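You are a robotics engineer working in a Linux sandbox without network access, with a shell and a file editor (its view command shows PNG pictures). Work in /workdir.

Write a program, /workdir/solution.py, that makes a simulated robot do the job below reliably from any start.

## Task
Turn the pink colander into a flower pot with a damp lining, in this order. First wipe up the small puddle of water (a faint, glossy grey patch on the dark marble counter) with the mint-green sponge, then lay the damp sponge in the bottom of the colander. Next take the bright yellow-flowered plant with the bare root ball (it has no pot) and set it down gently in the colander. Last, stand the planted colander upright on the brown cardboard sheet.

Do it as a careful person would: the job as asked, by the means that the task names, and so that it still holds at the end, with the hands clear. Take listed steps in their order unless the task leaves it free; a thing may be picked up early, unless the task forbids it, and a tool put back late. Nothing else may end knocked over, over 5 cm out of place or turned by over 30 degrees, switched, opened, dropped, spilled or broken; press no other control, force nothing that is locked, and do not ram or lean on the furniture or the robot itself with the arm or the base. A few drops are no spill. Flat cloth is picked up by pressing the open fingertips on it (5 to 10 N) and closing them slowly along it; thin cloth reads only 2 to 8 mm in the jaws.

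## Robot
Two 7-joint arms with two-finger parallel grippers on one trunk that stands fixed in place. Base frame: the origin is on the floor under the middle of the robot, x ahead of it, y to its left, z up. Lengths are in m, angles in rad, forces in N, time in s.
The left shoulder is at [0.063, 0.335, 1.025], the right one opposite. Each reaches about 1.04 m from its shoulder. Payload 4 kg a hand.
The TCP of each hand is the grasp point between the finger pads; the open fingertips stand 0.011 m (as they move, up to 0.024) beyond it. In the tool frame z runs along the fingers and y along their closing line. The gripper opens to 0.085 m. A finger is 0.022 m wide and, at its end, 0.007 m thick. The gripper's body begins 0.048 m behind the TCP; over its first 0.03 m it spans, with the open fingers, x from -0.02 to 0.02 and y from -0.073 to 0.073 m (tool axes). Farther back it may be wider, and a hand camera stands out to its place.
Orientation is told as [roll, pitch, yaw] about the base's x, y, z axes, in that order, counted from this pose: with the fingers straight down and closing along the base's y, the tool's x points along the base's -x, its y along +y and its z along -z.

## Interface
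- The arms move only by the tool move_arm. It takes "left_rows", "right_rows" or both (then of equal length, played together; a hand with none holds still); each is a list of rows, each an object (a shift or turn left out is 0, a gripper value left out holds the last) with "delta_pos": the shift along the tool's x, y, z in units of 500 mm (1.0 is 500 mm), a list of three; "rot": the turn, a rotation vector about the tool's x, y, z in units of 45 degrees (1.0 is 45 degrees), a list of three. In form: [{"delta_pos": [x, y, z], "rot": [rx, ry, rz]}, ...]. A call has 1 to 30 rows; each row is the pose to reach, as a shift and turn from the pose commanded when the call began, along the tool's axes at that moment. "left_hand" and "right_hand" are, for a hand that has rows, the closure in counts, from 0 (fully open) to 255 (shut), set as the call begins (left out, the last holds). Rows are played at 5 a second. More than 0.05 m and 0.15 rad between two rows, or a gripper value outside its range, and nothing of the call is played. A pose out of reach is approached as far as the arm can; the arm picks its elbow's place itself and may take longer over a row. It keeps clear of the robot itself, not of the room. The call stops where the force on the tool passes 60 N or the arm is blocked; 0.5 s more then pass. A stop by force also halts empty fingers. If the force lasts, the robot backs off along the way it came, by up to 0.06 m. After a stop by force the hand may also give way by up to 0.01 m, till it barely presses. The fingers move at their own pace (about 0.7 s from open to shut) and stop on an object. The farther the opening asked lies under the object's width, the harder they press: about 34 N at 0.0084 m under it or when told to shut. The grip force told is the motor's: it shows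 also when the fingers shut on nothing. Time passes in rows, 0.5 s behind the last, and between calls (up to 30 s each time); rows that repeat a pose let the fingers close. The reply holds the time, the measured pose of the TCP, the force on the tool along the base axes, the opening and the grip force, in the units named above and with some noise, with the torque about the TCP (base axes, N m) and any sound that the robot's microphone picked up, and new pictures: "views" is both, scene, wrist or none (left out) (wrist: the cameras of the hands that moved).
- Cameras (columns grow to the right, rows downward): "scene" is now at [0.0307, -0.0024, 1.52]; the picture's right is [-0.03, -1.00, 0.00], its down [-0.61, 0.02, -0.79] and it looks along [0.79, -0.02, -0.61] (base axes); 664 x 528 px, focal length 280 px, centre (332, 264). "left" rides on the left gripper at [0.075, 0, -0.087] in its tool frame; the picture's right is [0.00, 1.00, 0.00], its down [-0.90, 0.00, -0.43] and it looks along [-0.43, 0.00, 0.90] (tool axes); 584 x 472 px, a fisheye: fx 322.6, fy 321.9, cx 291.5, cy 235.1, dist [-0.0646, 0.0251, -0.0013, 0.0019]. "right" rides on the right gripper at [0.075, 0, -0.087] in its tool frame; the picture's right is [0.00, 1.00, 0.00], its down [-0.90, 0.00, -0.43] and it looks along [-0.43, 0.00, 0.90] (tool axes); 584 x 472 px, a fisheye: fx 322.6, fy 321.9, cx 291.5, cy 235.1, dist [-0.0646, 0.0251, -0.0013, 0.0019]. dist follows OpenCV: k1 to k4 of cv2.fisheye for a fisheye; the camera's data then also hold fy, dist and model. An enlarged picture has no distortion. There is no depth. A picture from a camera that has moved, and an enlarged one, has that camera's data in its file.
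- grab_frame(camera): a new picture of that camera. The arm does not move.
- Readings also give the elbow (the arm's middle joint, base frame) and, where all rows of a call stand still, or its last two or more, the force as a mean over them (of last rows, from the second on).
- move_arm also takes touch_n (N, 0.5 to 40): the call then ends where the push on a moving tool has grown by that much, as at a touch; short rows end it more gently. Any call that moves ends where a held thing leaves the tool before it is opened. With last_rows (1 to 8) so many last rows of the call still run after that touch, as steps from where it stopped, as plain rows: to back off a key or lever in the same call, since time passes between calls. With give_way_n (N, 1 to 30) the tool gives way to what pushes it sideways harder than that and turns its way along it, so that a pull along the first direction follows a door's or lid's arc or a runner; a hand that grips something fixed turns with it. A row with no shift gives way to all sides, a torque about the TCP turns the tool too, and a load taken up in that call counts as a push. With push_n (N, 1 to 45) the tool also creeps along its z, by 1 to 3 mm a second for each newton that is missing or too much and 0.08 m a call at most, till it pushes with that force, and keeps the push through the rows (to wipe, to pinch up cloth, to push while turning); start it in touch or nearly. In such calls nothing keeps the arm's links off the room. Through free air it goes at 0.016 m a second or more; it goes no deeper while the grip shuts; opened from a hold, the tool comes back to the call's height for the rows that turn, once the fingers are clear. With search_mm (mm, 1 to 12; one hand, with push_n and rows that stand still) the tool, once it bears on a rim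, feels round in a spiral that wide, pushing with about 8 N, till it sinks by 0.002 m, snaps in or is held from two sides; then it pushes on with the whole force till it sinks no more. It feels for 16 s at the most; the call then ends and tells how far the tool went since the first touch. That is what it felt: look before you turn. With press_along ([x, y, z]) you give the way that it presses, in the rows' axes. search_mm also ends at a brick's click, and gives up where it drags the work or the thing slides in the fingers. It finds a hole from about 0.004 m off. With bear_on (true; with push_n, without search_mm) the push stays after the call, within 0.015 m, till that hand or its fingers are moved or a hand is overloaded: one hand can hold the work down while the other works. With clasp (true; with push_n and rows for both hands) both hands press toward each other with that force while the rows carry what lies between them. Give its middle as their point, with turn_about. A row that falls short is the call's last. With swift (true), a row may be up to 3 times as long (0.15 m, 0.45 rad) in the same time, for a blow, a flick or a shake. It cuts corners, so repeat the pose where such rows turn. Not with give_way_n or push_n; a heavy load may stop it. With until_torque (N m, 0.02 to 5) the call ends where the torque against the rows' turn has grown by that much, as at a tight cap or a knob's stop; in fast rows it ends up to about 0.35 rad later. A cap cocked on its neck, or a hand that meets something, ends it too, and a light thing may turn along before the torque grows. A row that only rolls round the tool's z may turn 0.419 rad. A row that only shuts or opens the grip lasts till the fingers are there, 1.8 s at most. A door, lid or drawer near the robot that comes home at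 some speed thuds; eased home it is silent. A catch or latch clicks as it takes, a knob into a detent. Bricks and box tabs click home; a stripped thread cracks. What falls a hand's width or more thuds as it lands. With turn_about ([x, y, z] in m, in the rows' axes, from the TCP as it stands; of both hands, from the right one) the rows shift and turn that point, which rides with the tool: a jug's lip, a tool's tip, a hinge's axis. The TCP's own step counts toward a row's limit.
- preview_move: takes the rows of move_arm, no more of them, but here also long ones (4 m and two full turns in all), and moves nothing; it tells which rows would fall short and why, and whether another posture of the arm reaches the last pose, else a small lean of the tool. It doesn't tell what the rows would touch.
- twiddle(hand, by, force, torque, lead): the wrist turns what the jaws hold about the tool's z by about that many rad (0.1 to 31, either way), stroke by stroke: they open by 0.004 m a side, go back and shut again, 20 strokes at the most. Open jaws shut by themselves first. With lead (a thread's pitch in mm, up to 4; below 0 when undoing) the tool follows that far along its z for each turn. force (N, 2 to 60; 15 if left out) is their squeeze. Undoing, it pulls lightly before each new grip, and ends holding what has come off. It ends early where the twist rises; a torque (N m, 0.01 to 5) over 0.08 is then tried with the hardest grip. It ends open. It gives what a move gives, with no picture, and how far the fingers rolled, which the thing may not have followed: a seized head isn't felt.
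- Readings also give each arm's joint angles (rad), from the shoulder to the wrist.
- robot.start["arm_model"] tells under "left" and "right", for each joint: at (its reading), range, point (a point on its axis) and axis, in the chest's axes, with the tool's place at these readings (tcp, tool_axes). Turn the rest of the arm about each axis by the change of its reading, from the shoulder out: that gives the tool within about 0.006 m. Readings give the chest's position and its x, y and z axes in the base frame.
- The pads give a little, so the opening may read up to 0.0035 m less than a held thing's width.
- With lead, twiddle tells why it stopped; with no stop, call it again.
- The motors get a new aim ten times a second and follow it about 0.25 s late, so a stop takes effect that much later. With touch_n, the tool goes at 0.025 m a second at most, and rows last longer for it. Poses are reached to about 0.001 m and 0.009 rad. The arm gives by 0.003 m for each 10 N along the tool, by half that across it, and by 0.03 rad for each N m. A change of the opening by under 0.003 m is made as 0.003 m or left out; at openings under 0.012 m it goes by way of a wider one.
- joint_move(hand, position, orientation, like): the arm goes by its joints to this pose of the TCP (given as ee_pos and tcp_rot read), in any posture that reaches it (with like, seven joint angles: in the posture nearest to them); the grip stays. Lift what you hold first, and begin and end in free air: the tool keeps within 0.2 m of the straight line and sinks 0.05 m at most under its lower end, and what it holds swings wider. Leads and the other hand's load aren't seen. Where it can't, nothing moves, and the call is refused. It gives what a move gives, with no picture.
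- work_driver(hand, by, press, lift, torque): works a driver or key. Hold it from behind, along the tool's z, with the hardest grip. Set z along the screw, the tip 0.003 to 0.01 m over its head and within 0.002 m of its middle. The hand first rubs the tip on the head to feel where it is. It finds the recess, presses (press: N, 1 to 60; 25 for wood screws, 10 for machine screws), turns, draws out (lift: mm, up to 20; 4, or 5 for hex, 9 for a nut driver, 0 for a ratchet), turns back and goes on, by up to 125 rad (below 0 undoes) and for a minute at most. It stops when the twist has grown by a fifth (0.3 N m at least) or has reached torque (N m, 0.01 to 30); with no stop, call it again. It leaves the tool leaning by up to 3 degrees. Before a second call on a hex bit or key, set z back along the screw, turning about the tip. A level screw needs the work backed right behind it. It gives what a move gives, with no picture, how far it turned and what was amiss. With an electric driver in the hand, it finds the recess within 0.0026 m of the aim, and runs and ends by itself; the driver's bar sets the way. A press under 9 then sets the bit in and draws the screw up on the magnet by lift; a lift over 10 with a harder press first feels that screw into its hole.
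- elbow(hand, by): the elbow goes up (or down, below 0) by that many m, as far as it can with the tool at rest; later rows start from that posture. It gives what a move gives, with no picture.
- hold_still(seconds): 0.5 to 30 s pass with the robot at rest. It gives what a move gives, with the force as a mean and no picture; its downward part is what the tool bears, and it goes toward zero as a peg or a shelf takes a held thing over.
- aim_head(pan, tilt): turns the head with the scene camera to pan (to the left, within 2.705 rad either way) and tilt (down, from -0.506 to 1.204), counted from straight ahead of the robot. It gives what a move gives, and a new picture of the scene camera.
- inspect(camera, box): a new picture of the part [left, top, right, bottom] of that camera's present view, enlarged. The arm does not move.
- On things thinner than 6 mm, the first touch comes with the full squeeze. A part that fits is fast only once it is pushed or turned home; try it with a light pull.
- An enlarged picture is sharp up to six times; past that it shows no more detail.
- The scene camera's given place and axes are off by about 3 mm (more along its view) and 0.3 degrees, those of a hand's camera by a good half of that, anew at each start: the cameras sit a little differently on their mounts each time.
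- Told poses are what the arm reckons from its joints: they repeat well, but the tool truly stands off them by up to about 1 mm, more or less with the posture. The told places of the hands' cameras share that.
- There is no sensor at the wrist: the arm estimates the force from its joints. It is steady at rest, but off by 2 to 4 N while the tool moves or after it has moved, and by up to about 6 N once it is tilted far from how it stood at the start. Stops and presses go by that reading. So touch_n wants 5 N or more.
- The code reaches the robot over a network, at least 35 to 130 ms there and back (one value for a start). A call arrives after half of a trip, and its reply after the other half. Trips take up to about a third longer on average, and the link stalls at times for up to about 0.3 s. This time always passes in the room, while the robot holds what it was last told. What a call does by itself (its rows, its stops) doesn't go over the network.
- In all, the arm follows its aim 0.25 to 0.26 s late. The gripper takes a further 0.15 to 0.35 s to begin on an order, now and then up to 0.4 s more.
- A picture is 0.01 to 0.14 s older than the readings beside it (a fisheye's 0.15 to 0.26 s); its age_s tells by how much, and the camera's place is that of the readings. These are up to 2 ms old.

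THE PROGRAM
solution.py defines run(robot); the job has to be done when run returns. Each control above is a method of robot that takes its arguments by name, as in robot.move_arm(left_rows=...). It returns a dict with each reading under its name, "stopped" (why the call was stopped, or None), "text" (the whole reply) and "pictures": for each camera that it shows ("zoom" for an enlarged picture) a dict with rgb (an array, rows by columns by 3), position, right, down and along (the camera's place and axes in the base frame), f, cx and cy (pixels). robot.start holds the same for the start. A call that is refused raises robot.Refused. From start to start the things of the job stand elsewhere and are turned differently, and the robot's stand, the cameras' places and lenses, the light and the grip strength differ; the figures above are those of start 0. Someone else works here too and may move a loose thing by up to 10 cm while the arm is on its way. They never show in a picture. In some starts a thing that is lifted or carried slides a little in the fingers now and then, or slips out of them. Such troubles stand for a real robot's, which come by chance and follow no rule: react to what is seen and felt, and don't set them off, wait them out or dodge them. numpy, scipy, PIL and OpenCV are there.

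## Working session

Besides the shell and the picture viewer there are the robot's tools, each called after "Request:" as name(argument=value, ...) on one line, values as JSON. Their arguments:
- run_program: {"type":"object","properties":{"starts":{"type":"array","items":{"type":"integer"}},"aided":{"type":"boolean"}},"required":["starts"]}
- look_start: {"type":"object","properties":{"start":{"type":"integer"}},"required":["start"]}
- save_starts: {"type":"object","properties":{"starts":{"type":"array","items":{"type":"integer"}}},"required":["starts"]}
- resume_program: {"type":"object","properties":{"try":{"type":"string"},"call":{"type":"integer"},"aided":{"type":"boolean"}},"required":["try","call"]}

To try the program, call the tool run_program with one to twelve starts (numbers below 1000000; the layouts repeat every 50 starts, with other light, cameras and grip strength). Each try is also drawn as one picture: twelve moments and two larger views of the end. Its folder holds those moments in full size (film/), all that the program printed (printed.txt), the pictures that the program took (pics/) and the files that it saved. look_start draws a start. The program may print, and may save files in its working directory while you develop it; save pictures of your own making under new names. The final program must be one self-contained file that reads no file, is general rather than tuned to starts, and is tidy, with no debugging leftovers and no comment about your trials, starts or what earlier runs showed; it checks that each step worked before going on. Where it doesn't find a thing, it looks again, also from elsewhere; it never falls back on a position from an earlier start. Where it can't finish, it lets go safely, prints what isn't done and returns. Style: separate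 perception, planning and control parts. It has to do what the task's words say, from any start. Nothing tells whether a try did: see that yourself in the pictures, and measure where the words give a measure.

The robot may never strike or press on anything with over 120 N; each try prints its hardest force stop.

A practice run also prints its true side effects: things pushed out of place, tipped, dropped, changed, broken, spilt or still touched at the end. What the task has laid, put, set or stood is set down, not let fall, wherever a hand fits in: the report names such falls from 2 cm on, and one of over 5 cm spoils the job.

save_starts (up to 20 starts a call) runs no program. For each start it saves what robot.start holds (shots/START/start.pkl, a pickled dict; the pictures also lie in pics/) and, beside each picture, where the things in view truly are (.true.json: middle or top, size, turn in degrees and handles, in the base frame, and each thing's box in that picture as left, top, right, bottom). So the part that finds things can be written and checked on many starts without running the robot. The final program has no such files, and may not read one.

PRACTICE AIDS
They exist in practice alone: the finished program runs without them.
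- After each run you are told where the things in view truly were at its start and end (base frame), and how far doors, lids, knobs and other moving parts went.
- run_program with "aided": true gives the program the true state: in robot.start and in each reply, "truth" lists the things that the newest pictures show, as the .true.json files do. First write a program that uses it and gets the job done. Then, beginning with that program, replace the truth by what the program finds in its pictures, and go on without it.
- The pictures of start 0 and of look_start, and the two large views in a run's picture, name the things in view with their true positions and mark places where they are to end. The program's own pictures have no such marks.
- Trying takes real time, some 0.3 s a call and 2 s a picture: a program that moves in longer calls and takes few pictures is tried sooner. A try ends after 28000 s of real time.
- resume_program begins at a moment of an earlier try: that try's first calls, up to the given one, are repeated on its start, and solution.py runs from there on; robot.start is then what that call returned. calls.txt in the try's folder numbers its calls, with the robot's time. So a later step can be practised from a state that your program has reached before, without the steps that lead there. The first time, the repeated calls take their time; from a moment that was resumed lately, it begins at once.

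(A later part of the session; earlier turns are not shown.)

```bash
cd /workdir/work; sed -n 1,420p src/b_see.py
```

```text
# ------------------------------------------------------------------ perception: pictures

class View:
    """One picture: its camera's geometry and its colours as logarithmic ratios."""

    def __init__(self, picture):
        self.origin = np.array(picture['position'], float)
        self.axes = np.array([picture['right'], picture['down'], picture['along']], float)
        self.focal = np.array([picture['f'], picture.get('fy', picture['f'])], float)
        self.centre = np.array([picture['cx'], picture['cy']], float)
        self.lens = picture['dist'] if picture.get('model') == 'fisheye' else None
        logs = np.log(cv2.GaussianBlur(np.asarray(picture['rgb'], np.float32), (0, 0), 0.8) + 3)
        self.light = logs.mean(2)
        self.red = logs[..., 0] - logs[..., 1]
        self.yellow = logs[..., 1] - logs[..., 2]
        self.shade = cv2.morphologyEx(self.light, cv2.MORPH_OPEN, np.ones((5, 5)))      # without roots and veins
        self.size = np.array(self.light.shape[::-1])

    def project(self, points):
        """Pixels of points in the base frame."""
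        local = (np.asarray(points, float) - self.origin) @ self.axes.T
        across, depth = local[..., :2], local[..., 2:]
        if self.lens is None:
            return self.centre + self.focal * across / np.maximum(depth, 1e-4)
        radius = np.linalg.norm(across, axis=-1, keepdims=True) + 1e-9
        off = np.arctan2(radius, depth)
        bent = off * (1 + sum(k * off ** (2 * i + 2) for i, k in enumerate(self.lens)))
        return self.centre + self.focal * bent * across / radius

    def sample(self, image, points, outside=np.nan):
        """Values of an image of this view at a two-dimensional array of points."""
        pixels = np.clip(self.project(points), -9, 9999).astype(np.float32)
        values = cv2.remap(image.astype(np.float32), pixels[..., 0], pixels[..., 1], cv2.INTER_LINEAR,
                           borderMode=cv2.BORDER_REPLICATE)
        return np.where(((pixels >= 0) & (pixels <= self.size - 1)).all(-1), values, outside).astype(np.float32)

    def box(self, centre, half):
        """The part of the picture that holds a ball of that radius, for enlarging."""
        corners = self.project(centre + half * np.array([[1, 1], [-1, -1]]) @ self.axes[:2])
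        low, high = corners.min(0), corners.max(0)
        span = np.minimum((high - low).max() * self.size / self.size.min(), self.size)
        low = np.clip((low + high - span) / 2, 0, self.size - span)
        return [int(v) for v in (*low, *(low + span))]

    def above_fingers(self):
        """The part of a hand's picture that its own fingers never cover."""
        rows = np.indices(self.light.shape)[0]
        return (rows < self.centre[1] + 0.07 * self.focal[1]) | (self.lens is None)

    def mint(self):
        return (self.red < -0.2) & (self.yellow > -0.04) & (self.yellow < 0.33) & (self.light > 3.4)

    def pink(self):
        return (self.red - self.yellow > 0.14) & (self.yellow < 0.05) & (self.red < 0.42) & (self.light > 3.8)

    def leaf(self):
        return (self.red < -0.15) & (self.yellow > 0.3)

    def bloom(self):
        return (self.yellow > 0.8) & (self.red > 0.04) & (self.red < 0.42) & (self.light > 3.6)


class Grid:
    """A level raster over the counter: rows run along x, columns along y."""

    def __init__(self, bounds, cell):
        self.cell = cell
        self.corner = np.array([bounds[0], bounds[2]])
        self.xy = np.stack(np.meshgrid(np.arange(*bounds[:2], cell), np.arange(*bounds[2:], cell), indexing='ij'), -1)

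    @classmethod
    def around(cls, centre, half, cell):
        return cls((centre[0] - half, centre[0] + half, centre[1] - half, centre[1] + half), cell)

    @classmethod
    def search(cls, near, half, cell):
        """The neighbourhood of a point, or the whole work area without one."""
        return cls(WORK_AREA, cell) if near is None else cls.around(near, half, cell)

    def points(self, z):
        return np.dstack([self.xy, np.full(self.xy.shape[:2], z)])

    def offsets(self, half):
        """x and y of the cells of a square kernel."""
        steps = np.arange(-int(half / self.cell), int(half / self.cell) + 1) * self.cell
        return np.meshgrid(steps, steps, indexing='ij')

    def peak(self, score):
        index = np.unravel_index(np.argmax(score), score.shape)
        return self.xy[index], float(score[index])


def mean_under(image, kernel):
    """The image's mean under a kernel's mask, at every cell."""
    kernel = kernel.astype(np.float32)
    return cv2.filter2D(image.astype(np.float32), -1, kernel / kernel.sum(), borderType=cv2.BORDER_CONSTANT)


def climb(score, guess, steps):
    """Parameters near the guess that maximise a score, and that score."""
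    steps = np.asarray(steps, float)
    simplex = np.vstack([np.zeros(len(steps)), np.eye(len(steps))])
    best = minimize(lambda v: -score(guess + v * steps), simplex[0], method='Nelder-Mead',
                    options=dict(initial_simplex=simplex, xatol=0.03, fatol=1e-4, maxfev=80 * len(steps)))
    return guess + best.x * steps, -float(best.fun)


def marble_colour(view):
    """Median lightness, redness and yellowness of the bare counter in a view."""
    points = Grid(WORK_AREA, 0.01).points(COUNTER)
    light, red, yellow = (view.sample(image, points) for image in (view.light, view.red, view.yellow))
    grey = (abs(red - 0.1) < 0.15) & (abs(yellow - 0.07) < 0.12)
    if grey.sum() < 10:
        return float(np.median(view.light)), 0.1, 0.07
    dark = grey & (light < np.percentile(light[grey], 30) + 0.35)
    return tuple(float(np.median(values[dark])) for values in (light, red, yellow))


# ------------------------------------------------------------------ perception: things

def find_sponge(view, near=None, floor=COUNTER):
    """The sponge's footprint is what its outline covers on both its upper and its lower plane."""
    grid = Grid.search(near, 0.2, 0.002 if near is None else 0.001)
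    mint = view.mint()
    footprint = np.minimum(*(view.sample(mint, grid.points(z), 0)
                             for z in (floor + 0.003, floor + SPONGE_HEIGHT - 0.002))) > 0.5
    outlines, _ = cv2.findContours(footprint.astype(np.uint8), cv2.RETR_EXTERNAL, cv2.CHAIN_APPROX_NONE)
    if not outlines:
        return None
    outline = max(outlines, key=cv2.contourArea)
    corners = cv2.boxPoints(cv2.minAreaRect(outline))[:, ::-1] * grid.cell + grid.corner
    short, long = sorted([corners[1] - corners[0], corners[2] - corners[1]], key=np.linalg.norm)
    if abs(np.linalg.norm(long) - SPONGE_LENGTH) > 0.022 or abs(np.linalg.norm(short) - SPONGE_WIDTH) > 0.018:
        return None
    return Spot(at_height(corners.mean(0), floor), bearing(long))


def find_rim(view, near=None, floor=COUNTER):
    """The middle of the colander's foot, from the circle that is pink inside and not outside."""
    pink = view.pink()
    z = floor + RIM_HEIGHT
    grid = Grid.search(near, 0.3, 0.004)
    radius = np.hypot(*grid.offsets(0.14))
    seen = view.sample(pink, grid.points(z), 0)
    guess, score = grid.peak(mean_under(seen, (radius > 0.098) & (radius < 0.116))
                             - mean_under(seen, (radius > 0.122) & (radius < 0.136)))
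    if score < 0.25:
        return None
    soft = cv2.GaussianBlur(pink.astype(np.float32), (0, 0), 1.0)
    radii = RIM_RADIUS - 0.003 + np.array([-0.007, -0.005, -0.003, -0.001, 0.001, 0.002, 0.003, 0.005])
    rings = (radii[:, None, None] * level(np.linspace(0, 2 * np.pi, 120, endpoint=False))).reshape(-1, 3)

    def fit(centres):
        values = view.sample(soft, np.reshape(centres, (-1, 1, 3)) + rings, 0).reshape(-1, 2, 4, 120).mean(2)
        return np.mean(np.maximum(values[:, 0] - values[:, 1], 0) ** 2, 1)

    nearby = Grid.around(guess, 0.07, 0.004)
    guess, _ = nearby.peak(fit(nearby.points(z)).reshape(nearby.xy.shape[:2]))
    return at_height(climb(lambda centre: fit(at_height(centre, z))[0], guess, [0.003, 0.003])[0], floor)


def colander_strays(view, place):
    """Whether much of the pink in a view lies outside the outline of a colander at that place."""
    circle = level(np.linspace(0, 2 * np.pi, 48, endpoint=False))
    profile = ((FOOT_RADIUS + 0.01, 0.0), (0.11, 0.07), (RIM_RADIUS + 0.006, RIM_HEIGHT))
    outline = cv2.convexHull(view.project(np.vstack([place + r * circle + z * UP for r, z in profile])).astype(np.int32))
    inside = cv2.fillConvexPoly(np.zeros(view.light.shape, np.uint8), outline, 1) > 0
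    pink = cv2.morphologyEx(view.pink().astype(np.uint8), cv2.MORPH_OPEN, np.ones((3, 3))) > 0
    if not pink.any():
        return True
    pink &= view.light > np.percentile(view.light[pink], 75) - 0.55         # not its dim mirror image
    return (pink & ~inside).sum() > 0.03 * pink.sum()


def find_handles(view, place):
    """Bearing of the line through the colander's two handles: bright steel bars beside the rim."""
    light, red, yellow = marble_colour(view)
    steel = (view.light > light + 0.2) & (abs(view.red - red + 0.06) < 0.09) & (view.yellow < yellow + 0.03)
    yaws = np.radians(np.arange(0, 360, 2.0))
    bars = np.linspace(-HANDLE_HALF, HANDLE_HALF, 21)[:, None] * level(yaws + np.pi / 2)[:, None]

    def share(reach):
        return view.sample(steel, place + RIM_HEIGHT * UP + reach * level(yaws)[:, None] + bars, 0).mean(1)

    score = np.mean([share(HANDLE_REACH + d) for d in (-0.002, 0, 0.002)], 0) - share(HANDLE_REACH + 0.012)
    both = np.maximum(score, 0).reshape(2, -1).sum(0)
    if both.max() < 0.55:
        return None
    return bearing(np.maximum(both - 0.7 * both.max(), 0) @ level(2 * yaws[:90])) / 2


def find_sheet(view, near=None):
    """The cardboard: a rectangle of its size that is brown inside, with marble round it."""
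    light, red, yellow = marble_colour(view)
    brown = (view.light > light + 0.3) & (abs(view.red - red - 0.07) < 0.08) & (abs(view.yellow - yellow - 0.17) < 0.09)
    marble = (view.light < light + 0.35) & (abs(view.red - red) < 0.12) & (abs(view.yellow - yellow) < 0.1)
    z = COUNTER + SHEET_HEIGHT
    grid = Grid(np.add(WORK_AREA, [0, 0.25, 0, 0]), 0.008) if near is None else Grid.around(near, 0.42, 0.008)
    is_brown, is_marble = (view.sample(mask, grid.points(z), 0) for mask in (brown, marble))
    x, y = grid.offsets(0.27)
    guesses = []
    for yaw in np.radians(np.arange(0, 180, 6.0)):
        beyond = np.maximum(abs(x * np.cos(yaw) + y * np.sin(yaw)) - SHEET_LENGTH / 2,
                            abs(y * np.cos(yaw) - x * np.sin(yaw)) - SHEET_WIDTH / 2)
        centre, score = grid.peak(mean_under(is_brown - 2 * is_marble, beyond < 0)
                                  + mean_under(0.5 * is_marble - 1.5 * is_brown, (beyond > 0) & (beyond < 0.03)))
        guesses.append((score, np.append(centre, yaw)))
    score, guess = max(guesses, key=lambda entry: entry[0])
    if score < 0.45:
        return None
    contrast = cv2.GaussianBlur(brown.astype(np.float32) - marble, (0, 0), 1.0)
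    run = np.linspace(-1, 1, 30)
    edge = np.concatenate([np.stack(pair, -1) for s in (-np.ones(30), np.ones(30)) for pair in ((run, s), (s, run))])
    margins = np.array([-0.007, -0.004, -0.0015, 0.0015, 0.004, 0.007])[:, None, None]
    frames = edge * (np.array([SHEET_LENGTH, SHEET_WIDTH]) / 2 + margins)

    def fit(pose):
        values = view.sample(contrast, at_height(pose, z) + frames @ turn('z', pose[2]).T[:2], 0)
        return values[:3].mean() - values[3:].mean()

    pose, _ = climb(fit, guess, [0.004, 0.004, 0.04])
    return Spot(at_height(pose, z), float(pose[2]))


def find_patch(view, mask, grid, z, least):
    """The middle of the largest crown-sized patch of a mask, taken to be at height z."""
    seen = view.sample(mask, grid.points(z), 0)
    centre, share = grid.peak(mean_under(seen, np.hypot(*grid.offsets(0.08)) < 0.07))
    if share < least:
        return None
    weight = seen * (np.linalg.norm(grid.xy - centre, axis=-1) < 0.1)
    return at_height((grid.xy * weight[..., None]).sum((0, 1)) / weight.sum(), z)


def find_bloom(view, near=None, z=COUNTER + BALL_HEIGHT / 2 + BLOOM_REACH):
    """The middle of the largest bunch of bright yellow flowers, taken to be at height z."""
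    return find_patch(view, view.bloom(), Grid.search(near, 0.3, 0.004), z, 0.08)


def find_lying_crown(view):
    """The middle of the leaves of a plant that lies between the things at either side of the work."""
    return find_patch(view, view.leaf() | view.bloom(), Grid((0.30, 1.06, -0.48, 0.62), 0.004), COUNTER + 0.06, 0.3)


def find_crown(view):
    """Roughly where the plant's crown is: low over the counter, high over the colander, or lying."""
    for z in (COUNTER + 0.15, COUNTER + BED_HEIGHT + BALL_HEIGHT / 2 + BLOOM_REACH):
        bloom = find_bloom(view, z=z)
        if bloom is not None:
            return bloom
    return find_lying_crown(view)


def ball_contrast(view, plant, shifts):
    """For each shift of the plant: how well its ball's outline parts dark soil from something lighter."""
    circle = level(np.linspace(0, 2 * np.pi, 32, endpoint=False)) @ tilt_to(plant.axis).T
    half = BALL_HEIGHT / 2 * plant.axis
    corners = plant.ball + np.vstack([BALL_FOOT * circle - half, BALL_TOP * circle + half])
    order = cv2.convexHull(view.project(corners).astype(np.float32), returnPoints=False)[:, 0]
    hull = corners[np.append(order, order[0])]
    run = np.append(0, np.cumsum(np.linalg.norm(np.diff(hull, axis=0), axis=1)))
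    edge = np.column_stack([np.interp(np.linspace(0, run[-1], 72, endpoint=False), run, c) for c in hull.T])
    outward = np.cross(np.roll(edge, -1, 0) - np.roll(edge, 1, 0), edge - view.origin)
    outward *= np.sign((outward * (edge - plant.ball)).sum()) / np.linalg.norm(outward, axis=1, keepdims=True)
    points = edge + np.reshape(shifts, (-1, 1, 3))
    bare = ~view.leaf()
    steps = [np.nan_to_num(view.sample(view.shade, points + width * outward) - view.sample(view.shade, points - width * outward))
             * view.sample(bare, points - width * outward, 0) for width in (0.0012, 0.0025, 0.005)]
    return np.clip(np.array(steps) / 0.35, -0.5, 1).mean((0, 2))


def fit_ball(view, guess):
    """The plant moved so that its ball fits a near view best, and how well. A standing one keeps its height."""
    fallen = guess.tilt > UPRIGHT
    grid = Grid.around((0, 0), 0.028, 0.004)
    shifts = np.reshape([grid.points(z) for z in (np.arange(-0.03, 0.021, 0.01) if fallen else [0.0])], (-1, 3))
    rough = shifts[np.argmax(ball_contrast(view, guess, shifts) - 60 * shifts[:, 2] ** 2)]

    def moved(change):
        return Plant(guess.ball + change[:3], turn('z', change[3]) @ guess.axis)

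    change, score = climb(lambda v: ball_contrast(view, moved(v), np.zeros(3))[0] - 60 * v[2] ** 2 - 0.3 * v[3] ** 2,
                          np.append(rough, 0.0), [0.003, 0.003, 0.005 * fallen, 0.1 * fallen])
    print('slide ball', round(score, 2), change.round(3), file=SPY.trace) #DEV
    return moved(change), score


def crossing(origins, points):
    """The point nearest to the rays from these origins through these points."""
    across = [np.eye(3) - np.outer(ray, ray) for ray in map(unit, np.subtract(points, origins))]
    return np.linalg.solve(sum(across), sum(plane @ origin for plane, origin in zip(across, origins)))


def resting_plant(xy, lean, colander):
    """The plant whose ball rests at xy, on the counter or the lining; lean is its tilt as a level vector."""
    tilt = np.linalg.norm(lean)
    rise = BALL_HEIGHT / 2 * np.cos(tilt)
    floor = colander[2] + BED_HEIGHT if gap(xy, colander) < 0.1 else COUNTER
    z = floor + max(BALL_FOOT * np.sin(tilt) + rise, BALL_TOP * np.sin(tilt) - rise)
    return Plant(at_height(xy, z), at_height(np.sin(tilt) * unit(lean), np.cos(tilt)))


def plant_under(views, mark, reach, slack, tilts, colander):
    """The resting plant whose ball fits the views best and whose axis meets the mark at that reach, or None."""
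    def fit(plant, shifts):
        apart = np.linalg.norm(plant.ball + reach * plant.axis + shifts - mark, axis=-1)
        return np.mean([ball_contrast(view, plant, shifts) for view in views], 0) - 0.1 * (apart / slack) ** 2

    shifts = Grid.around((0, 0), 0.025, 0.005).points(0.0).reshape(-1, 3)
    guesses = []
    for tilt in tilts:
        for lean in tilt * level(np.linspace(0, 2 * np.pi, 1 + int(23 * np.sin(tilt)), endpoint=False))[:, :2]:
            plant = resting_plant(mark[:2] - reach * np.sin(tilt) * unit(lean), lean, colander)
            if abs(plant.ball[2] + reach * np.cos(tilt) - mark[2]) < 0.04:
                scores = fit(plant, shifts)
                guesses.append((-scores.max(), np.append((plant.ball + shifts[scores.argmax()])[:2], lean)))
    if not guesses:
        return None
    pose, score = climb(lambda v: fit(resting_plant(v[:2], v[2:], colander), np.zeros((1, 3)))[0],
                        best_of(guesses), [0.004, 0.004, 0.1, 0.1])
    print('slide plant', reach, round(score, 2), pose.round(3), file=SPY.trace) #DEV
    return resting_plant(pose[:2], pose[2:], colander) if score > 0.2 else None


def find_plant(views, near, colander):
    """The plant in any pose, or None: from its flowers where all views show them, else from its leaves."""
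    sightings = [find_bloom(view, near, near[2]) for view in views]
    plant = None
    if all(point is not None for point in sightings):
        bloom = crossing([view.origin for view in views], sightings)
        plant = plant_under(views, bloom, BLOOM_REACH, 0.04, np.linspace(0, LYING, 5), colander)
    crown = find_lying_crown(views[0])
    if plant is None and crown is not None and any(point is not None for point in sightings):
        plant = plant_under(views, crown, LEAF_REACH, 0.04, [LYING], colander)
    return plant


def ball_slide(before, after, plant, grasp):
    """How the held plant has moved in the jaws between two pictures of that hand's camera, or None if unclear.

    Plant and grasp are as they were in the first picture. The pale specks on the soil are matched.
    The answer is the ball's shift along the tool's x and z, and its pitch away from the hand.
    """
    grid = Grid.around((0, 0), BALL_TOP, 0.0015)
    face = plant.ball + grid.points(BALL_HEIGHT / 2) @ tilt_to(plant.axis).T
    soil = cv2.erode((cv2.GaussianBlur(before.red, (0, 0), 3) > 0).astype(np.uint8), np.ones((11, 11)))
    face = face[(np.linalg.norm(grid.xy, axis=-1) < BALL_TOP - 0.005) & (before.sample(soil, face, 0) > 0.5)]
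    if len(face) < 50:
        return None
    old, new = (cv2.GaussianBlur(np.minimum(cv2.morphologyEx(view.light, cv2.MORPH_TOPHAT, np.ones((15, 15))), 1), (0, 0), 2.5)
                for view in (before, after))
    pattern = before.sample(old, face[None], 0)[0]
    pattern = unit(pattern - pattern.mean())

    def match(shifts, pitch):
        turned = grasp.point + Rotation.from_rotvec(-pitch * grasp.axes[:, 1]).apply(face - grasp.point)
        seen = before.sample(new, turned + (shifts @ grasp.axes[:, ::2].T)[:, None], 0)
        seen -= seen.mean(1, keepdims=True)
        return seen @ pattern / (np.linalg.norm(seen, axis=1) + 1e-6)

    shifts = Grid((-0.021, 0.0151, -0.0105, 0.0121), 0.0015).xy.reshape(-1, 2)
    guesses = []
    for pitch in np.radians(np.arange(-15, 41, 2.5)):
        scores = match(shifts, pitch)
        guesses.append((-scores.max(), np.append(shifts[scores.argmax()], pitch)))
    slide, score = climb(lambda v: match(v[None, :2], v[2])[0], best_of(guesses), [0.001, 0.001, 0.02])
    print('slide', (slide * [1e3, 1e3, 57.3]).round(1), round(score, 2), len(face), file=SPY.trace) #DEV
    return slide if score > 0.6 else None


def bare_places(view):
    """Places on the counter or the cardboard where nothing stands or lies."""
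    light, red, yellow = marble_colour(view)
    plain = (abs(view.red - red) < 0.14) & (abs(view.yellow - yellow - 0.08) < 0.18) & (view.light > light - 0.6)
    grid = Grid((0.38, 0.88, -0.5, 0.52), 0.01)
    share = mean_under(view.sample(plain & ~view.pink(), grid.points(COUNTER), 0), np.hypot(*grid.offsets(0.07)) < 0.07)
    return grid.points(COUNTER)[::4, ::4][share[::4, ::4] > 0.92]


def puddle_map(view, grid, size=0.026):
    """How much each cell looks like the middle of a wet patch of that radius; NaN where it is hidden.

    Water is smooth, a little lighter than the marble and greyer than the marble on every side.
    """
    points = grid.points(COUNTER)
    light, red, yellow = (view.sample(image, points) - usual for image, usual
                          in zip((view.light, view.red, view.yellow), marble_colour(view)))
    marble = (abs(light) < 0.45) & (abs(red + yellow) < 0.22) & (abs(red - yellow) < 0.09)
    marble &= view.sample(view.above_fingers(), points, 0) > 0.5
    marble = cv2.erode(marble.astype(np.uint8), np.ones((3, 3))) > 0
    warmth, light = np.where(marble, red + yellow, 0), np.where(marble, light, 0)
    x, y = grid.offsets(size + 0.04)
    radius, sector = np.hypot(x, y), np.floor(np.arctan2(y, x) / (np.pi / 3)) % 6
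    core, ring = radius < size, (radius > size + 0.016) & (radius < size + 0.036)

    def mean(image, kernel, least=0.4):
        share = mean_under(marble, kernel)
        return np.where(share > least, mean_under(image, kernel) / np.maximum(share, least), np.nan)

    def spread(image):
        return np.sqrt(np.maximum(mean(image ** 2, core) - mean(image, core) ** 2, 0))

    inside = mean(warmth, core, 0.8)
    drops = np.sort([mean(warmth, ring & (sector == k)) - inside for k in range(6)], 0)
    greyer = np.minimum((drops[0] + drops[2]) / 2, -inside)
    lighter = mean(light, core)
    misfit = np.maximum(abs(lighter - mean(light, ring) - 0.09) - 0.1, 0) + np.maximum(0.05 - lighter, 0)
    cramped = np.maximum(0.75 - mean_under(marble | (view.sample(view.pink(), points, 0) > 0.5), ring), 0)
    return greyer - 0.6 * spread(warmth) - 0.3 * spread(light) - 0.4 * misfit - 0.15 * cramped


def wet_patches(views, near=None, size=0.026):
    """The patches that look wet in every view that shows them (glare moves with the camera), the clearest first."""
    grid = Grid.search(near, 0.13, 0.004)
    score = np.nan_to_num(np.fmin.reduce([puddle_map(view, grid, size) for view in views]), nan=-1.0)
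    if near is not None:
        score[np.linalg.norm(grid.xy - near[:2], axis=-1) > 0.07] = -1.0
    patches = []
    while score.max() > 0.02 and len(patches) < 5:
```

```bash
cd /workdir/work; sed -n 420,440p src/b_see.py; cat src/c_plan.py
```

```text
    while score.max() > 0.02 and len(patches) < 5:
        centre, _ = grid.peak(score)
        print('slide wet', size, len(views), centre.round(3), round(score.max(), 3), file=SPY.trace) #DEV
        patches.append(at_height(centre, COUNTER))
        score[np.linalg.norm(grid.xy - centre, axis=-1) < 0.08] = -1.0
    return patches


def sponge_in_jaws(view, pose):
    """Whether a hand's own camera shows mint green just ahead of its jaws."""
    spots = np.stack(np.meshgrid(np.linspace(0.012, 0.03, 5), np.linspace(-0.015, 0.015, 5), [0.004]), -1)[:, :, 0]
    return view.sample(view.mint(), pose.point + spots @ pose.axes.T, 0).mean() > 0.5


# ------------------------------------------------------------------ planning: the arms

SHOULDER = {'left': np.array([0.06, 0.33, 1.025]), 'right': np.array([0.06, -0.33, 1.025])}
JOINT_SIGNS = {'left': np.array([-1, 1, 1, 1, 1, 1, 1]), 'right': np.array([1, 1, -1, 1, -1, 1, -1])}
OUTWARD = {'left': 1, 'right': -1}
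UPPER_ARM, FOREARM, HAND = 0.421, 0.314, 0.31
HALF_TURN = np.diag([-1.0, -1.0, 1.0])
JAW_SPAN = 0.085

# Balls that fill the gripper, its camera and the wrist: x, y, z in the tool frame, and radius.
HAND_SHAPE = np.array([
    [0, 0.048, 0.0, 0.013], [0, -0.048, 0.0, 0.013], [0, 0.054, -0.055, 0.022], [0, -0.054, -0.055, 0.022],
    [0, 0, -0.085, 0.042], [0, 0, -0.135, 0.048], [0, 0, -0.19, 0.047], [0, 0, -0.25, 0.05], [0, 0, -HAND, 0.056],
    [0.079, 0, -0.095, 0.02], [0.055, 0.03, -0.147, 0.02], [0.055, -0.03, -0.147, 0.02], [-0.04, 0, -0.098, 0.014]])
HAND_WITH_PLANT = np.vstack([HAND_SHAPE, [-0.007, 0, 0.005, 0.055], [0.117, 0, -0.04, 0.09]])

# Obstacles are upright posts: x, y, radius and top. These are the robot's trunk, the counter, and
# the room that is left to whatever stands on it to either side of the work.
SURROUNDINGS = [(-0.02, 0.0, 0.13, 1.62), (0.6, 0.0, 9.0, COUNTER),
                (0.6, 9.52, 9.0, COUNTER + 0.27), (0.6, -9.64, 9.0, COUNTER + 0.27),
                (0.6, 9.82, 9.0, COUNTER + 0.45), (0.6, -9.82, 9.0, COUNTER + 0.45)]


def limbs(side, angles):
    """Elbow, wrist and tool pose of a posture: seven joint angles, all counted the same way round."""
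    upper = turn('ZYZ', angles[:3])
    fore = upper @ turn('y', angles[3])
    axes = fore @ turn('ZYZ', angles[4:]) @ HALF_TURN
    elbow = SHOULDER[side] + UPPER_ARM * upper[:, 2]
    wrist = elbow + FOREARM * fore[:, 2]
    return elbow, wrist, Pose(wrist + HAND * axes[:, 2], axes)


def ball_joint(axes, near):
    """The three angles of the shoulder or the wrist, with the first within a quarter turn of near."""
    first = near + wrap(bearing(axes[:, 2]) - near, np.pi)
    rest = turn('z', -first) @ axes
    return [first, np.arctan2(rest[0, 2], rest[2, 2]), np.arctan2(rest[1, 0], rest[1, 1])]


def posture(side, pose):
    """The posture for a pose that keeps the elbow high and the wrist least wound up."""
    reach = pose.backed(HAND).point - SHOULDER[side]
    span, along = np.clip(np.linalg.norm(reach), 0.15, UPPER_ARM + FOREARM - 1e-4), unit(reach)
    ahead = (span ** 2 + UPPER_ARM ** 2 - FOREARM ** 2) / (2 * span)
    above = unit(UP - along[2] * along)
    options = []
    for swivel in (0.0, 0.35, -0.35):
        aside = np.cos(swivel) * above + np.sin(swivel) * np.cross(along, above)
        upper = unit(ahead * along + np.sqrt(UPPER_ARM ** 2 - ahead ** 2) * aside)
        fore = unit(span * along - UPPER_ARM * upper)
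        hinge = unit(np.cross(upper, fore))
        frame, bend = np.column_stack([np.cross(hinge, upper), hinge, upper]), np.arccos(upper @ fore)
        wrist = ball_joint((frame @ turn('y', bend)).T @ pose.axes @ HALF_TURN, 0.0)
        options.append((abs(swivel) + abs(wrist[0]), np.array([*ball_joint(frame, bearing(along)), bend, *wrist])))
    return best_of(options)


def twist(side, pose):
    """How far the wrist is wound from its middle in that pose."""
    return abs(posture(side, pose)[[4, 6]].sum())


def reach_margin(side, *poses):
    """How far the worst of these poses is from the ends of the arm's joints, roughly in metres."""
    margins = []
    for pose in poses:
        span = np.linalg.norm(pose.backed(HAND).point - SHOULDER[side])
        angles = posture(side, pose)
        margins += [0.725 - span, span - 0.275, 0.15 * (1.98 - abs(angles[5])), 0.1 * (2.6 - abs(angles[6]))]
    return min(margins)


def distances(side, postures, posts, shape=HAND_SHAPE):
    """For each post, the least distance of the hand and the forearm from it in these postures."""
    balls = []
    for angles in postures:
        elbow, wrist, tool = limbs(side, angles)
        balls.append(np.column_stack([tool.point + shape[:, :3] @ tool.axes.T, shape[:, 3]]))
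        balls.append([[*(wrist + share * (elbow - wrist)), 0.06] for share in (0.3, 0.65, 1.0)])
    balls, posts = np.vstack(balls)[:, None], np.reshape(posts, (-1, 4))
    beside = np.linalg.norm(balls[..., :2] - posts[:, :2], axis=-1) - posts[:, 2]
    over = balls[..., 2] - posts[:, 3]
    outside = np.hypot(np.maximum(beside, 0), np.maximum(over, 0)) + np.minimum(np.maximum(beside, over), 0)
    return (outside - balls[..., 3]).min(0)


def clearance(side, posts, *poses):
    return float(distances(side, [posture(side, pose) for pose in poses], posts).min(initial=1.0))


def colander_posts(colander):
    x, y, floor = colander.place
    top = floor + RIM_HEIGHT + 0.002
    if colander.yaw is None:
        return [(x, y, HANDLE_REACH + 0.008, top)]
    grips = [colander.place + (HANDLE_REACH - 0.014) * level(colander.yaw + half + off)
             for half in (0, np.pi) for off in (-0.2, 0, 0.2)]
    return [(x, y, RIM_RADIUS, top)] + [(grip[0], grip[1], 0.022, top) for grip in grips]


def wall_posts(colander):
    """The colander as a hollow thing, for a hand that reaches into it."""
    ring = colander.place + (RIM_RADIUS - 0.004) * level(np.linspace(0, 2 * np.pi, 36, endpoint=False))
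    return [(x, y, 0.005, floor + RIM_HEIGHT) for x, y, floor in ring]


def plant_posts(plant):
    crown = plant.ball + 0.13 * plant.axis
    return [(*plant.ball[:2], BALL_TOP, plant.ball[2] + BALL_TOP), (*crown[:2], CROWN_RADIUS, crown[2] + 0.07)]


def outstretched(side, direction, radius, z, lean):
    """The hand in front of its shoulder in that direction, leaning the same way."""
    return Pose(at_height(SHOULDER[side] + radius * level(direction), z), hand_axes(direction, lean))


def parked(side):
    return outstretched(side, OUTWARD[side] * np.radians(66), 0.39, 1.28, 0.4)


def plan_route(side, start, goal, posts, shape):
    """Postures that lead from the start posture to the goal's, rising where the direct way is too tight."""
    end = posture(side, goal)
    posts = SURROUNDINGS + posts
    wanted = np.minimum(0.05, distances(side, [start, end], posts, shape) - 0.004)
    shoulder, tuck = np.array([0, -1.0, 0, 0, 0, 0, 0]), np.array([0, -1.0, 0, 0.6, 0, 0, 0])
    detours = [[]] + [[(share, size * way) for share in shares] for size in (0.15, 0.3, 0.5, 0.75)
                      for way in (shoulder, tuck) for shares in ([0.5], [0.1], [0.9], [0.1, 0.9], [0.0, 1.0])]
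    routes = []
    for detour in detours:
        stops = [start] + [start + share * (end - start) + lift for share, lift in detour] + [end]
        legs = list(zip(stops, stops[1:]))
        passed = [angles for a, b in legs for angles in np.linspace(a, b, 2 + int(abs(b - a).max() / 0.1))]
        lack = np.maximum(wanted - distances(side, passed, posts, shape), 0).sum()
        lack += max(max(stop[3] for stop in stops) - 2.45, 0)
        routes.append((lack + 0.001 * sum(abs(b - a).max() + 1 for a, b in legs), legs))
        if not detour and lack == 0:
            break
    return [stop for a, b in best_of(routes) for stop in straight_legs(side, a, b)]


def straight_legs(side, start, end):
    """Halve a turn of the joints until the tool hardly strays from the straight line on any leg."""
    first, middle, last = (limbs(side, angles)[2].point for angles in (start, (start + end) / 2, end))
    if np.linalg.norm(middle - (first + last) / 2) < 0.12 and middle[2] > min(first[2], last[2]) - 0.03:
        return [end]
    return straight_legs(side, start, (start + end) / 2) + straight_legs(side, (start + end) / 2, end)


# ------------------------------------------------------------------ planning: the steps

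SPONGE_GRIP = 0.024             # height of the TCP over the underside of the held sponge
STROKE = 0.055                  # half the length of a wiping stroke

BALL_GRIP = 0.008               # of the TCP over the middle of the held root ball
BALL_SHORT = 0.003              # and short of its axis
PICK_LEAN = np.radians(70)      # any steeper, and the hand camera meets the crown
RELEASE_LEAN = np.radians(58)   # any flatter, and the gripper meets the rim
RELEASE_AHEAD = 0.014           # the plant rights itself toward the hand as the hand leaves
RELEASE_HEIGHT = 0.1095         # any higher, and the wide top of the ball sticks in the open jaws
CARRY_HEIGHT = COUNTER + 0.22
CRADLE = np.radians(18)         # the carried plant is tipped back, so that it leans into the jaws

WALL_GRIP, WALL_RADIUS, WALL_LEAN = 0.098, 0.103, np.radians(23)


def plan_lookout(target, eye):
    """Arm and pose, high over the counter, that see the target from another side than that eye does."""
    options = []
    for side in SHOULDER:
        for heading in np.radians(np.arange(-90, 91, 10)):
            pose = Pose(at_height(target - 0.3 * level(heading), 1.28), hand_axes(heading, np.radians(55)))
            if reach_margin(side, pose) > 0.02 and clearance(side, SURROUNDINGS, pose) > 0.05:
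                apart = abs(wrap(heading - bearing(target - eye)))
                options.append((gap(pose.point, parked(side).point) - min(apart, 1.1), (side, pose)))
    return best_of(options)


def plan_sponge_grasp(sponge, posts):
    """Arm and pose that take the sponge across its width from above."""
    options = []
    for side in SHOULDER:
        for heading in (sponge.yaw, sponge.yaw + np.pi):
            for lean in (0.0, 0.3, -0.3):
                pose = Pose(sponge.place + SPONGE_GRIP * UP, hand_axes(heading, lean))
                room = clearance(side, posts, pose, pose.backed(0.05), pose.backed(0.1))
                if reach_margin(side, pose, pose.backed(0.15)) > 0 and room > -0.01:
                    cost = 0.02 * twist(side, pose) + 0.1 * gap(pose.point, SHOULDER[side]) + 0.2 * abs(lean)
                    options.append((cost - 5 * min(room, 0.02), (side, pose)))
    return best_of(options)


def plan_stroke(side, puddle, posts):
    """The two ends of a stroke of the sponge's long side across the puddle, at the counter's height."""
    options = []
    for heading in np.radians(np.arange(-180, 180, 15)):
        middle = Pose(puddle + SPONGE_GRIP * UP, hand_axes(heading))
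        for half in (STROKE, 0.6 * STROKE):
            ends = [middle.shifted(sign * half * middle.axes[:, 1]) for sign in (-1, 1)]
            room = clearance(side, posts, *ends, middle, *(end.backed(0.06) for end in ends))
            if reach_margin(side, *ends, *(end.backed(0.06) for end in ends)) > 0 and room > 0:
                options.append((0.01 * twist(side, middle) - min(room, 0.05) - half, ends))
    return best_of(options)


def cradled(pose, tip=CRADLE):
    """The pose in which a plant is carried, over one in which it is taken or set down."""
    return pose.raised_to(CARRY_HEIGHT).tipped(tip)


def plan_hover(side, start, release):
    """Where the plant is carried to over the colander: tipped back as far as the arm's reach allows."""
    upright = release.tipped(PICK_LEAN - RELEASE_LEAN)
    for tip in np.linspace(CRADLE, 0, 7):
        hover = cradled(upright, tip)
        if reach_margin(side, *(start.toward(hover, share) for share in (0.7, 0.85, 1.0))) > 0.005:
            break
    return hover


def fit_for_planting(slide):
    """Whether a plant that has moved in the jaws by this much will still come to stand on the lining."""
    rise, ahead, pitch = slide
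    return -0.003 < rise < 0.006 and abs(ahead) < 0.004 and np.radians(-6) < pitch < np.radians(3.5)


def release_pose(colander, heading):
    """Where the hand lets the plant go: its ball on the lining, the gripper just clear of the rim."""
    return Pose(colander.place + RELEASE_AHEAD * level(heading) + RELEASE_HEIGHT * UP, hand_axes(heading, RELEASE_LEAN))


def drawn_out(release):
    """Where the open jaws are clear of the ball: drawn back on the level, and steeper for the rim's sake."""
    heading = bearing(release.axes[:, 2])
    return Pose(release.point - 0.022 * level(heading) + 0.002 * UP, hand_axes(heading, RELEASE_LEAN - np.radians(6)))


def plan_release_heading(side, colander, lining_yaw=None):
    """The heading for setting the plant in: along the sponge, so that the ball's edge lands on it."""
    options = []
    for heading in np.radians(np.arange(-110, 111, 3)):
        pose = release_pose(colander, heading)
        margin = reach_margin(side, pose, pose.raised_to(CARRY_HEIGHT), drawn_out(pose).backed(0.13))
        if margin > 0:
            cost = -min(margin, 0.05) + 0.02 * abs(heading + OUTWARD[side] * np.radians(55))
            if colander.yaw is not None:
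                cost += 0.03 * max(0.5 - abs(wrap(heading - colander.yaw, np.pi)), 0)
            if lining_yaw is not None:
                cost += 0.3 * abs(wrap(heading - lining_yaw, np.pi))
            options.append((cost, heading))
    return best_of(options)


def ball_pose(plant, heading):
    """The jaws round the root ball, from the side that would have that heading were the plant upright."""
    tilt = tilt_to(plant.axis)
    return Pose(plant.ball + tilt @ (BALL_GRIP * UP - BALL_SHORT * level(heading)), tilt @ hand_axes(heading, PICK_LEAN))


def ball_way(plant, heading):
    """The hand's way to the root ball. It comes in low, where the ball is narrow, and then rises."""
    grasp = ball_pose(plant, heading)
    low = grasp.shifted(-0.012 * plant.axis)
    return [grasp.backed(0.12).shifted(0.03 * UP), low.backed(0.065),
            low.shifted(-0.04 * tilt_to(plant.axis) @ level(heading)), low, grasp]


def ball_options(side, plant, posts, headings, leeway=-0.04):
    """Cost and heading of each way in which that arm can get its jaws round the root ball."""
    for heading in np.radians(headings):
        way = ball_way(plant, heading)
        margin = reach_margin(side, way[0], way[3], cradled(way[4]))
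        if margin > 0:
            room, outer = (clearance(side, near, way[0], way[1], way[3]) for near in (posts, SURROUNDINGS))
            if room > 0.002 and outer > leeway:
                yield -min(margin, 0.04) - 2 * min(room, 0.06) - 2 * min(outer, 0.01), heading


def plan_standing_grasp(plant, posts):
    """The heading for the right hand, which does the planting, to take a standing plant from the side."""
    return best_of([(cost + 0.03 * abs(heading - np.radians(45)), heading)
                    for cost, heading in ball_options('right', plant, posts, np.arange(-20, 101, 3))])


def plan_fallen_grasps(plant, posts):
    """Arm and heading for taking a fallen plant from above, the best for each arm that can."""
    fallen = np.degrees(bearing(plant.axis))
    plans = []
    for side in SHOULDER:
        plans.append(best_of([(cost + 0.2 * abs(wrap(heading - bearing(plant.axis))), (side, heading))
                              for cost, heading in ball_options(side, plant, posts, fallen + np.arange(-30, 31, 5))]))
    return [plan for plan in plans[::-1] if plan]


def plan_standing_place(side, places, colander):
    """The plant as that arm can stand it on a bare place, for the right hand to take it; and the heading."""
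    posts = colander_posts(colander)
    options = []
    for place in places:
        plant = Plant(place + BALL_HEIGHT / 2 * UP, UP)
        if gap(place, colander.place) > 0.25 and place[1] > colander.place[1]:
            takes = [cost for cost, _ in ball_options('right', plant, posts, np.arange(0, 91, 10), leeway=0.008)]
            for cost, heading in ball_options(side, plant, posts, np.arange(-50, 91, 10), leeway=0.008) if takes else ():
                options.append((cost + min(takes) + 0.01 * abs(heading - np.radians(35)), (plant, heading)))
    return best_of(options)


def wall_pose(place, heading, roll):
    """The jaws astride the colander's wall, the fingers pointing down along it toward the heading."""
    return Pose(place - WALL_RADIUS * level(heading) + WALL_GRIP * UP, hand_axes(heading, WALL_LEAN, roll))


def on_sheet(sheet, point, margin):
    """Whether a point lies over the cardboard, at least that far inside its edges."""
    along, across, _ = abs((point - sheet.place) @ turn('z', sheet.yaw))
    return along < SHEET_LENGTH / 2 - margin and across < SHEET_WIDTH / 2 - margin


def plan_set_down(side, goal, roll):
    """The pose that stands the held colander as near the goal as the arm reaches, and how far short it is."""
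    heading = bearing(goal - SHOULDER[side])
    for short in np.arange(0, 0.3, 0.003):
        pose = wall_pose(goal - short * level(heading), heading, roll)
        if reach_margin(side, pose, pose.shifted(0.018 * UP)) > 0:
            break
    return pose, short


def plan_colander_grasp(colander, goal, posts):
    """Arm, heading and roll for pinching the wall between the handles."""
    options = []
    for side in SHOULDER:
        facing = bearing(colander.place - SHOULDER[side])
        for roll in (np.pi / 2, -np.pi / 2):
            _, short = plan_set_down(side, goal, roll)
            for heading in facing + np.radians(np.arange(-75, 76, 3)):
                pose = wall_pose(colander.place, heading, roll)
                margin = reach_margin(side, pose, pose.backed(0.12))
                free = abs(wrap(heading - colander.yaw, np.pi))
                if margin > 0 and free > np.radians(38):
                    cost = (3 * short - 2 * min(clearance(side, posts, pose, pose.backed(0.06)), 0.0)
                            - min(margin, 0.04) - 0.05 * min(free, np.radians(55))
                            + 0.02 * abs(heading - bearing(goal - SHOULDER[side]))
                            + 0.01 * twist(side, pose) + 0.1 * gap(goal, SHOULDER[side]))
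                    options.append((cost, (side, heading, roll)))
    return best_of(options)
```

```bash
cd /workdir/work; cat src/d_ctl.py; cat dev.py; cat t15.py; cat data.py; cat see.py
```

```text
# ------------------------------------------------------------------ control

HEAD_TILT = 0.72
TOLD_AXES = np.diag([-1.0, 1.0, -1.0])          # of a tool whose roll, pitch and yaw read zero


class Setback(Exception):
    """A step did not go as planned; it may be tried again after a new look."""


def in_rows(start, goal, step, spin):
    """The poses along a straight line, easing in and out, no farther apart than step and spin."""
    count = int(max(np.linalg.norm(goal.point - start.point) / step, angle_between(start.axes, goal.axes) / spin)) + 1
    pace = np.ones(count)
    if count > 3:
        pace = np.minimum(np.minimum(np.arange(1, count + 3), np.arange(count + 2, 0, -1)) / 2.5, 1)
    return [start.toward(goal, share) for share in np.cumsum(pace) / pace.sum()]


class Rig:
    """The robot and its latest readings."""

    def __init__(self, robot):
        self.robot = robot
        self.readings = dict(robot.start)
        self.overview = None            # the scene camera's view straight ahead
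        self.pan = None
        self.asked = {}                 # the opening last asked of each hand

    def call(self, control, **arguments):
        try:
            reply = getattr(self.robot, control)(**arguments)
        except self.robot.Refused as refusal:
            raise Setback(f'{control} was refused: {refusal}')
        self.readings.update(reply)
        return reply

    def pose(self, side):
        return Pose(np.array(self.readings[side + '_ee_pos']), turn('xyz', self.readings[side + '_tcp_rot']) @ TOLD_AXES)

    def opening(self, side):
        return self.readings[side + '_grip_width']

    def look(self, side):
        return View(self.call('grab_frame', camera=side)['pictures'][side])

    def look_round(self, pan=0.0):
        view = View(self.call('aim_head', pan=pan, tilt=HEAD_TILT)['pictures']['scene'])
        self.pan = pan
        if pan == 0:
            self.overview = view
        return view

    def zoom(self, centre, half):
        if self.pan != 0:
            self.look_round()
        return View(self.call('inspect', camera='scene', box=self.overview.box(centre, half))['pictures']['zoom'])

    def play(self, side, goals, step, spin=0.08, **options):
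        """Straight lines through the goals; returns why the robot stopped, or None."""
        poses = [pose for start, goal in zip([self.pose(side), *goals], goals) for pose in in_rows(start, goal, step, spin)]
        for first in range(0, len(poses), 30):
            now = self.pose(side)
            rows = [{'delta_pos': (now.axes.T @ (pose.point - now.point) / 0.5).tolist(),
                     'rot': (Rotation.from_matrix(now.axes.T @ pose.axes).as_rotvec() / (np.pi / 4)).tolist()}
                    for pose in poses[first:first + 30]]
            stopped = self.call('move_arm', **{side + '_rows': rows}, **options)['stopped']
            if stopped:
                return stopped
        return None

    def expect(self, side, goal, stopped):
        if stopped:
            raise Setback(stopped)
        now = self.pose(side)
        if np.linalg.norm(now.point - goal.point) > 0.012 or angle_between(now.axes, goal.axes) > 0.08:
            raise Setback(f'the {side} hand fell short of {goal.point.round(3)}')

    def move(self, side, *goals, step=0.02, spin=0.08):
        """Straight lines through free air."""
        self.expect(side, goals[-1], self.play(side, goals, step, spin))

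    def feel(self, side, *goals, touch=6, step=0.005):
        """Go slowly through the goals until the tool bears on something; tells whether it did."""
        stopped = self.play(side, goals, step, touch_n=touch)
        if stopped and 'as much as was asked' not in stopped:
            raise Setback(stopped)
        return bool(stopped)

    def swing(self, side, pose, angles):
        """One turn of the joints to that pose and posture; tells whether the robot found a way."""
        try:
            reply = self.call('joint_move', hand=side, position=pose.point.tolist(),
                              orientation=Rotation.from_matrix(pose.axes @ TOLD_AXES).as_euler('xyz').tolist(),
                              like=(angles * JOINT_SIGNS[side]).tolist())
        except Setback:
            return False
        self.expect(side, pose, reply['stopped'])
        return True

    def travel(self, side, goal, posts, shape=HAND_SHAPE):
        """Go by the joints to the goal, clear of the posts; where a leg is refused, go half of it by rows."""
        for _ in range(4):
            last = np.array(self.readings[side + '_joint angles']) * JOINT_SIGNS[side]
            route = plan_route(side, last, goal, posts, shape)
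            for angles, pose in zip(route, [limbs(side, angles)[2] for angles in route[:-1]] + [goal]):
                if not self.swing(side, pose, angles):
                    self.move(side, *(limbs(side, last + share * (angles - last))[2] for share in (0.25, 0.5)))
                    break
                last = angles
            else:
                return
        raise Setback(f'the {side} arm found no way to {goal.point.round(3)}')

    def park(self, side, posts):
        if np.linalg.norm(self.pose(side).point - parked(side).point) > 0.02:
            self.travel(side, parked(side), posts)

    def grip(self, side, opening):
        """Move the jaws and wait for them."""
        self.asked[side] = opening
        closure = int(round(255 * (1 - opening / JAW_SPAN)))
        for _ in range(2):
            if not self.call('move_arm', **{side + '_rows': [{'delta_pos': [0, 0, 0]}] * 4, side + '_hand': closure})['stopped']:
                return

    def open(self, side):
        if self.opening(side) < JAW_SPAN - 0.002:
            self.grip(side, JAW_SPAN)


# dev only
import json as _json, sys as _sys
class _Spy:
    def __init__(s, robot):
        s.__dict__.update(_r=robot, log=[], truth={t['name']: t for t in robot.start.get('truth', [])}, tag='', n=0, steps=[], trace=open('trace.txt', 'w'))
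    def __getattr__(s, k):
        f = getattr(s._r, k)
        if not callable(f) or k == 'Refused':
            return f
        def call(**kw):
            fr = _sys._getframe(1); names = []
            while fr:
                if isinstance(fr.f_locals.get('self'), Job): names.append(fr.f_code.co_name)
                fr = fr.f_back
            s.tag = '.'.join(names[::-1]).replace('next_step.', '')
            s.n += 1; s.steps.append(s.tag.split('.')[0])
            try: r = f(**kw)
            except s._r.Refused as e:
                print(s.n, s.tag, k, 'REFUSED', e, kw, file=s.trace, flush=True); raise
            for t in r.get('truth', []):
                s.truth[t['name']] = t
            o = [s.n, r.get('t'), s.tag, k]
            for h in ('left', 'right'):
                if h + '_rows' in kw or kw.get('hand') == h:
                    o += [h[0], r.get(h + '_ee_pos'), 'F', r.get(h + '_wrist_force'), 'w', r.get(h + '_grip_width'), 'g', r.get(h + '_gripper_force'), 'q', np.round(r.get(h + '_joint angles', 0), 1).tolist()]
            if k in ('move_arm', 'joint_move'):
                o += ['|'] + [f"{n[:2]}{t['centre']} {t.get('yaw', '')} t{t.get('tilt', '')}" for n, t in s.truth.items() if n in {'survey': [], 'wipe': ['mint sponge'], 'line': ['mint sponge', 'colander']}.get(s.tag.split('.')[0], ['colander', 'yellow kalanchoe'])]
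            if r.get('stopped'): o += ['STOP', r['stopped'][:90]]
            if 'sound' in str(list(r)): o += [v for kk, v in r.items() if 'sound' in kk]
            print(*o, file=s.trace, flush=True)
            for cam, p in (r.get('pictures') or {}).items():
                s.log.append(dict(cam=cam, of=kw.get('camera', cam), tag=s.tag, n=s.n, t=r.get('t'), pos=[float(x) for x in p['position']], f=float(p['f']), truth=dict(s.truth),
                                  state={k: v for k, v in r.items() if k.endswith(('ee_pos', 'tcp_rot', 'grip_width'))}))
            if r.get('pictures'):
                _json.dump(s.log, open('piclog.json', 'w'))
            return r
        return call
_run = run
_seen = []
def print(*a, **k):
    import builtins
    if 'file' in k: return builtins.print(*a, **k)
    if str(a[0]).startswith('   at'):
        if _seen.count(_seen[-1]) < 3: builtins.print(_seen[-1][9:].replace('; the commanded pose is now the measured one', ''), a[0].strip())
    elif str(a[0]).startswith('Setback'): _seen.append(a[0])
    else: builtins.print(*a, **k)
def run(robot):
    global SPY
    SPY = _Spy(robot)
    _run(SPY)
    T = SPY.truth
    print('steps', *[k for k, _ in __import__('itertools').groupby(t for t in SPY.steps if t in ('wipe', 'line', 'pot', 'raise_plant', 'stand', 'fetch', 'retreat', 'give_up', 'survey')) if k != 'survey'])
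    if T: print('END', *[f"{n[:3]}{T[n]['centre']} t{T[n].get('tilt')}" for n in ('mint sponge', 'colander', 'yellow kalanchoe')])
import sys
from data import *
from see import *
ims=[];names=[]
seen=set()
for run in ['046_start26','046_start20','046_start25']:
    P=[p for p in pics('/workdir/runs/'+run) if p['tag'].endswith('inspect_plant')]
    for a,b in zip(P[::2],P[1::2]):
        t=b['truth']['yellow kalanchoe']
        k=(run,tuple(np.round(t['centre'],1)))
        if t['tilt']>30 and k not in seen:
            seen.add(k); ims+=[np.clip(a['rgb']*1.3,0,255),np.clip(b['rgb']*1.3,0,255)]; names+=[run,str(t['centre'])+str(t['tilt'])]
sheet(ims,4,400,names)
import glob,json,os,sys,numpy as np,cv2
sys.path.insert(0,'/workdir/work')
from geo import load
def pics(d,tag=None,cam=None):
    f=[x for x in glob.glob(d+'/**/piclog.json',recursive=True)]
    if not f: return []
    L=json.load(open(f[0]));out=[];F=sorted(glob.glob(d+'/pics/*.json'));F=[x for x in F if '.true' not in x]
    J=[json.load(open(x)) for x in F];used=set()
    for e in L[::-1]:
        for i in range(len(F)-1,-1,-1):
            if i not in used and F[i].endswith('_'+e['cam']+'.json') and abs(J[i]['f']-e['f'])<.2 and np.allclose(J[i]['position'],e['pos'],atol=2e-4):
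                used.add(i);e['file']=F[i][:-5]+'.png';break
    for e in L:
        if 'file' in e and (tag is None or e['tag']==tag or (tag.endswith('*') and e['tag'].startswith(tag[:-1]))) and (cam is None or e['cam']==cam):
            p=load(e['file']);p.update(truth=e['truth'],tag=e['tag'],state=e['state'],file=e['file'],run=os.path.basename(d),cam=e['cam']);out.append(p)
    return out
def allpics(pat,tag=None,cam=None):
    out=[]
    for q in pat.split(','):
        for d in sorted(glob.glob(f'/workdir/runs/{q}*')): out+=pics(d,tag,cam)
    return out
def sheet(ims,n,w,names=None,path='/workdir/work/a.png'):
    L=[]
    h=int(w*ims[0].shape[0]/ims[0].shape[1])
    for i,im in enumerate(ims):
        im=np.ascontiguousarray(im)
        if im.ndim==2: im=np.dstack([im]*3)
        im=cv2.resize(im[...,::-1].astype(np.uint8),(w,h),interpolation=cv2.INTER_AREA)
        if names: cv2.putText(im,str(names[i]),(4,14),0,.45,(0,0,255),1)
        L.append(im)
    while len(L)%n:L.append(L[0]*0)
    cv2.imwrite(path,np.vstack([np.hstack(L[i:i+n]) for i in range(0,len(L),n)]))
exec(''.join(open('/workdir/work/src/'+f).read() for f in('a_head.py','b_see.py','c_plan.py')))
class SPY: trace=open('/dev/null','w')
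```

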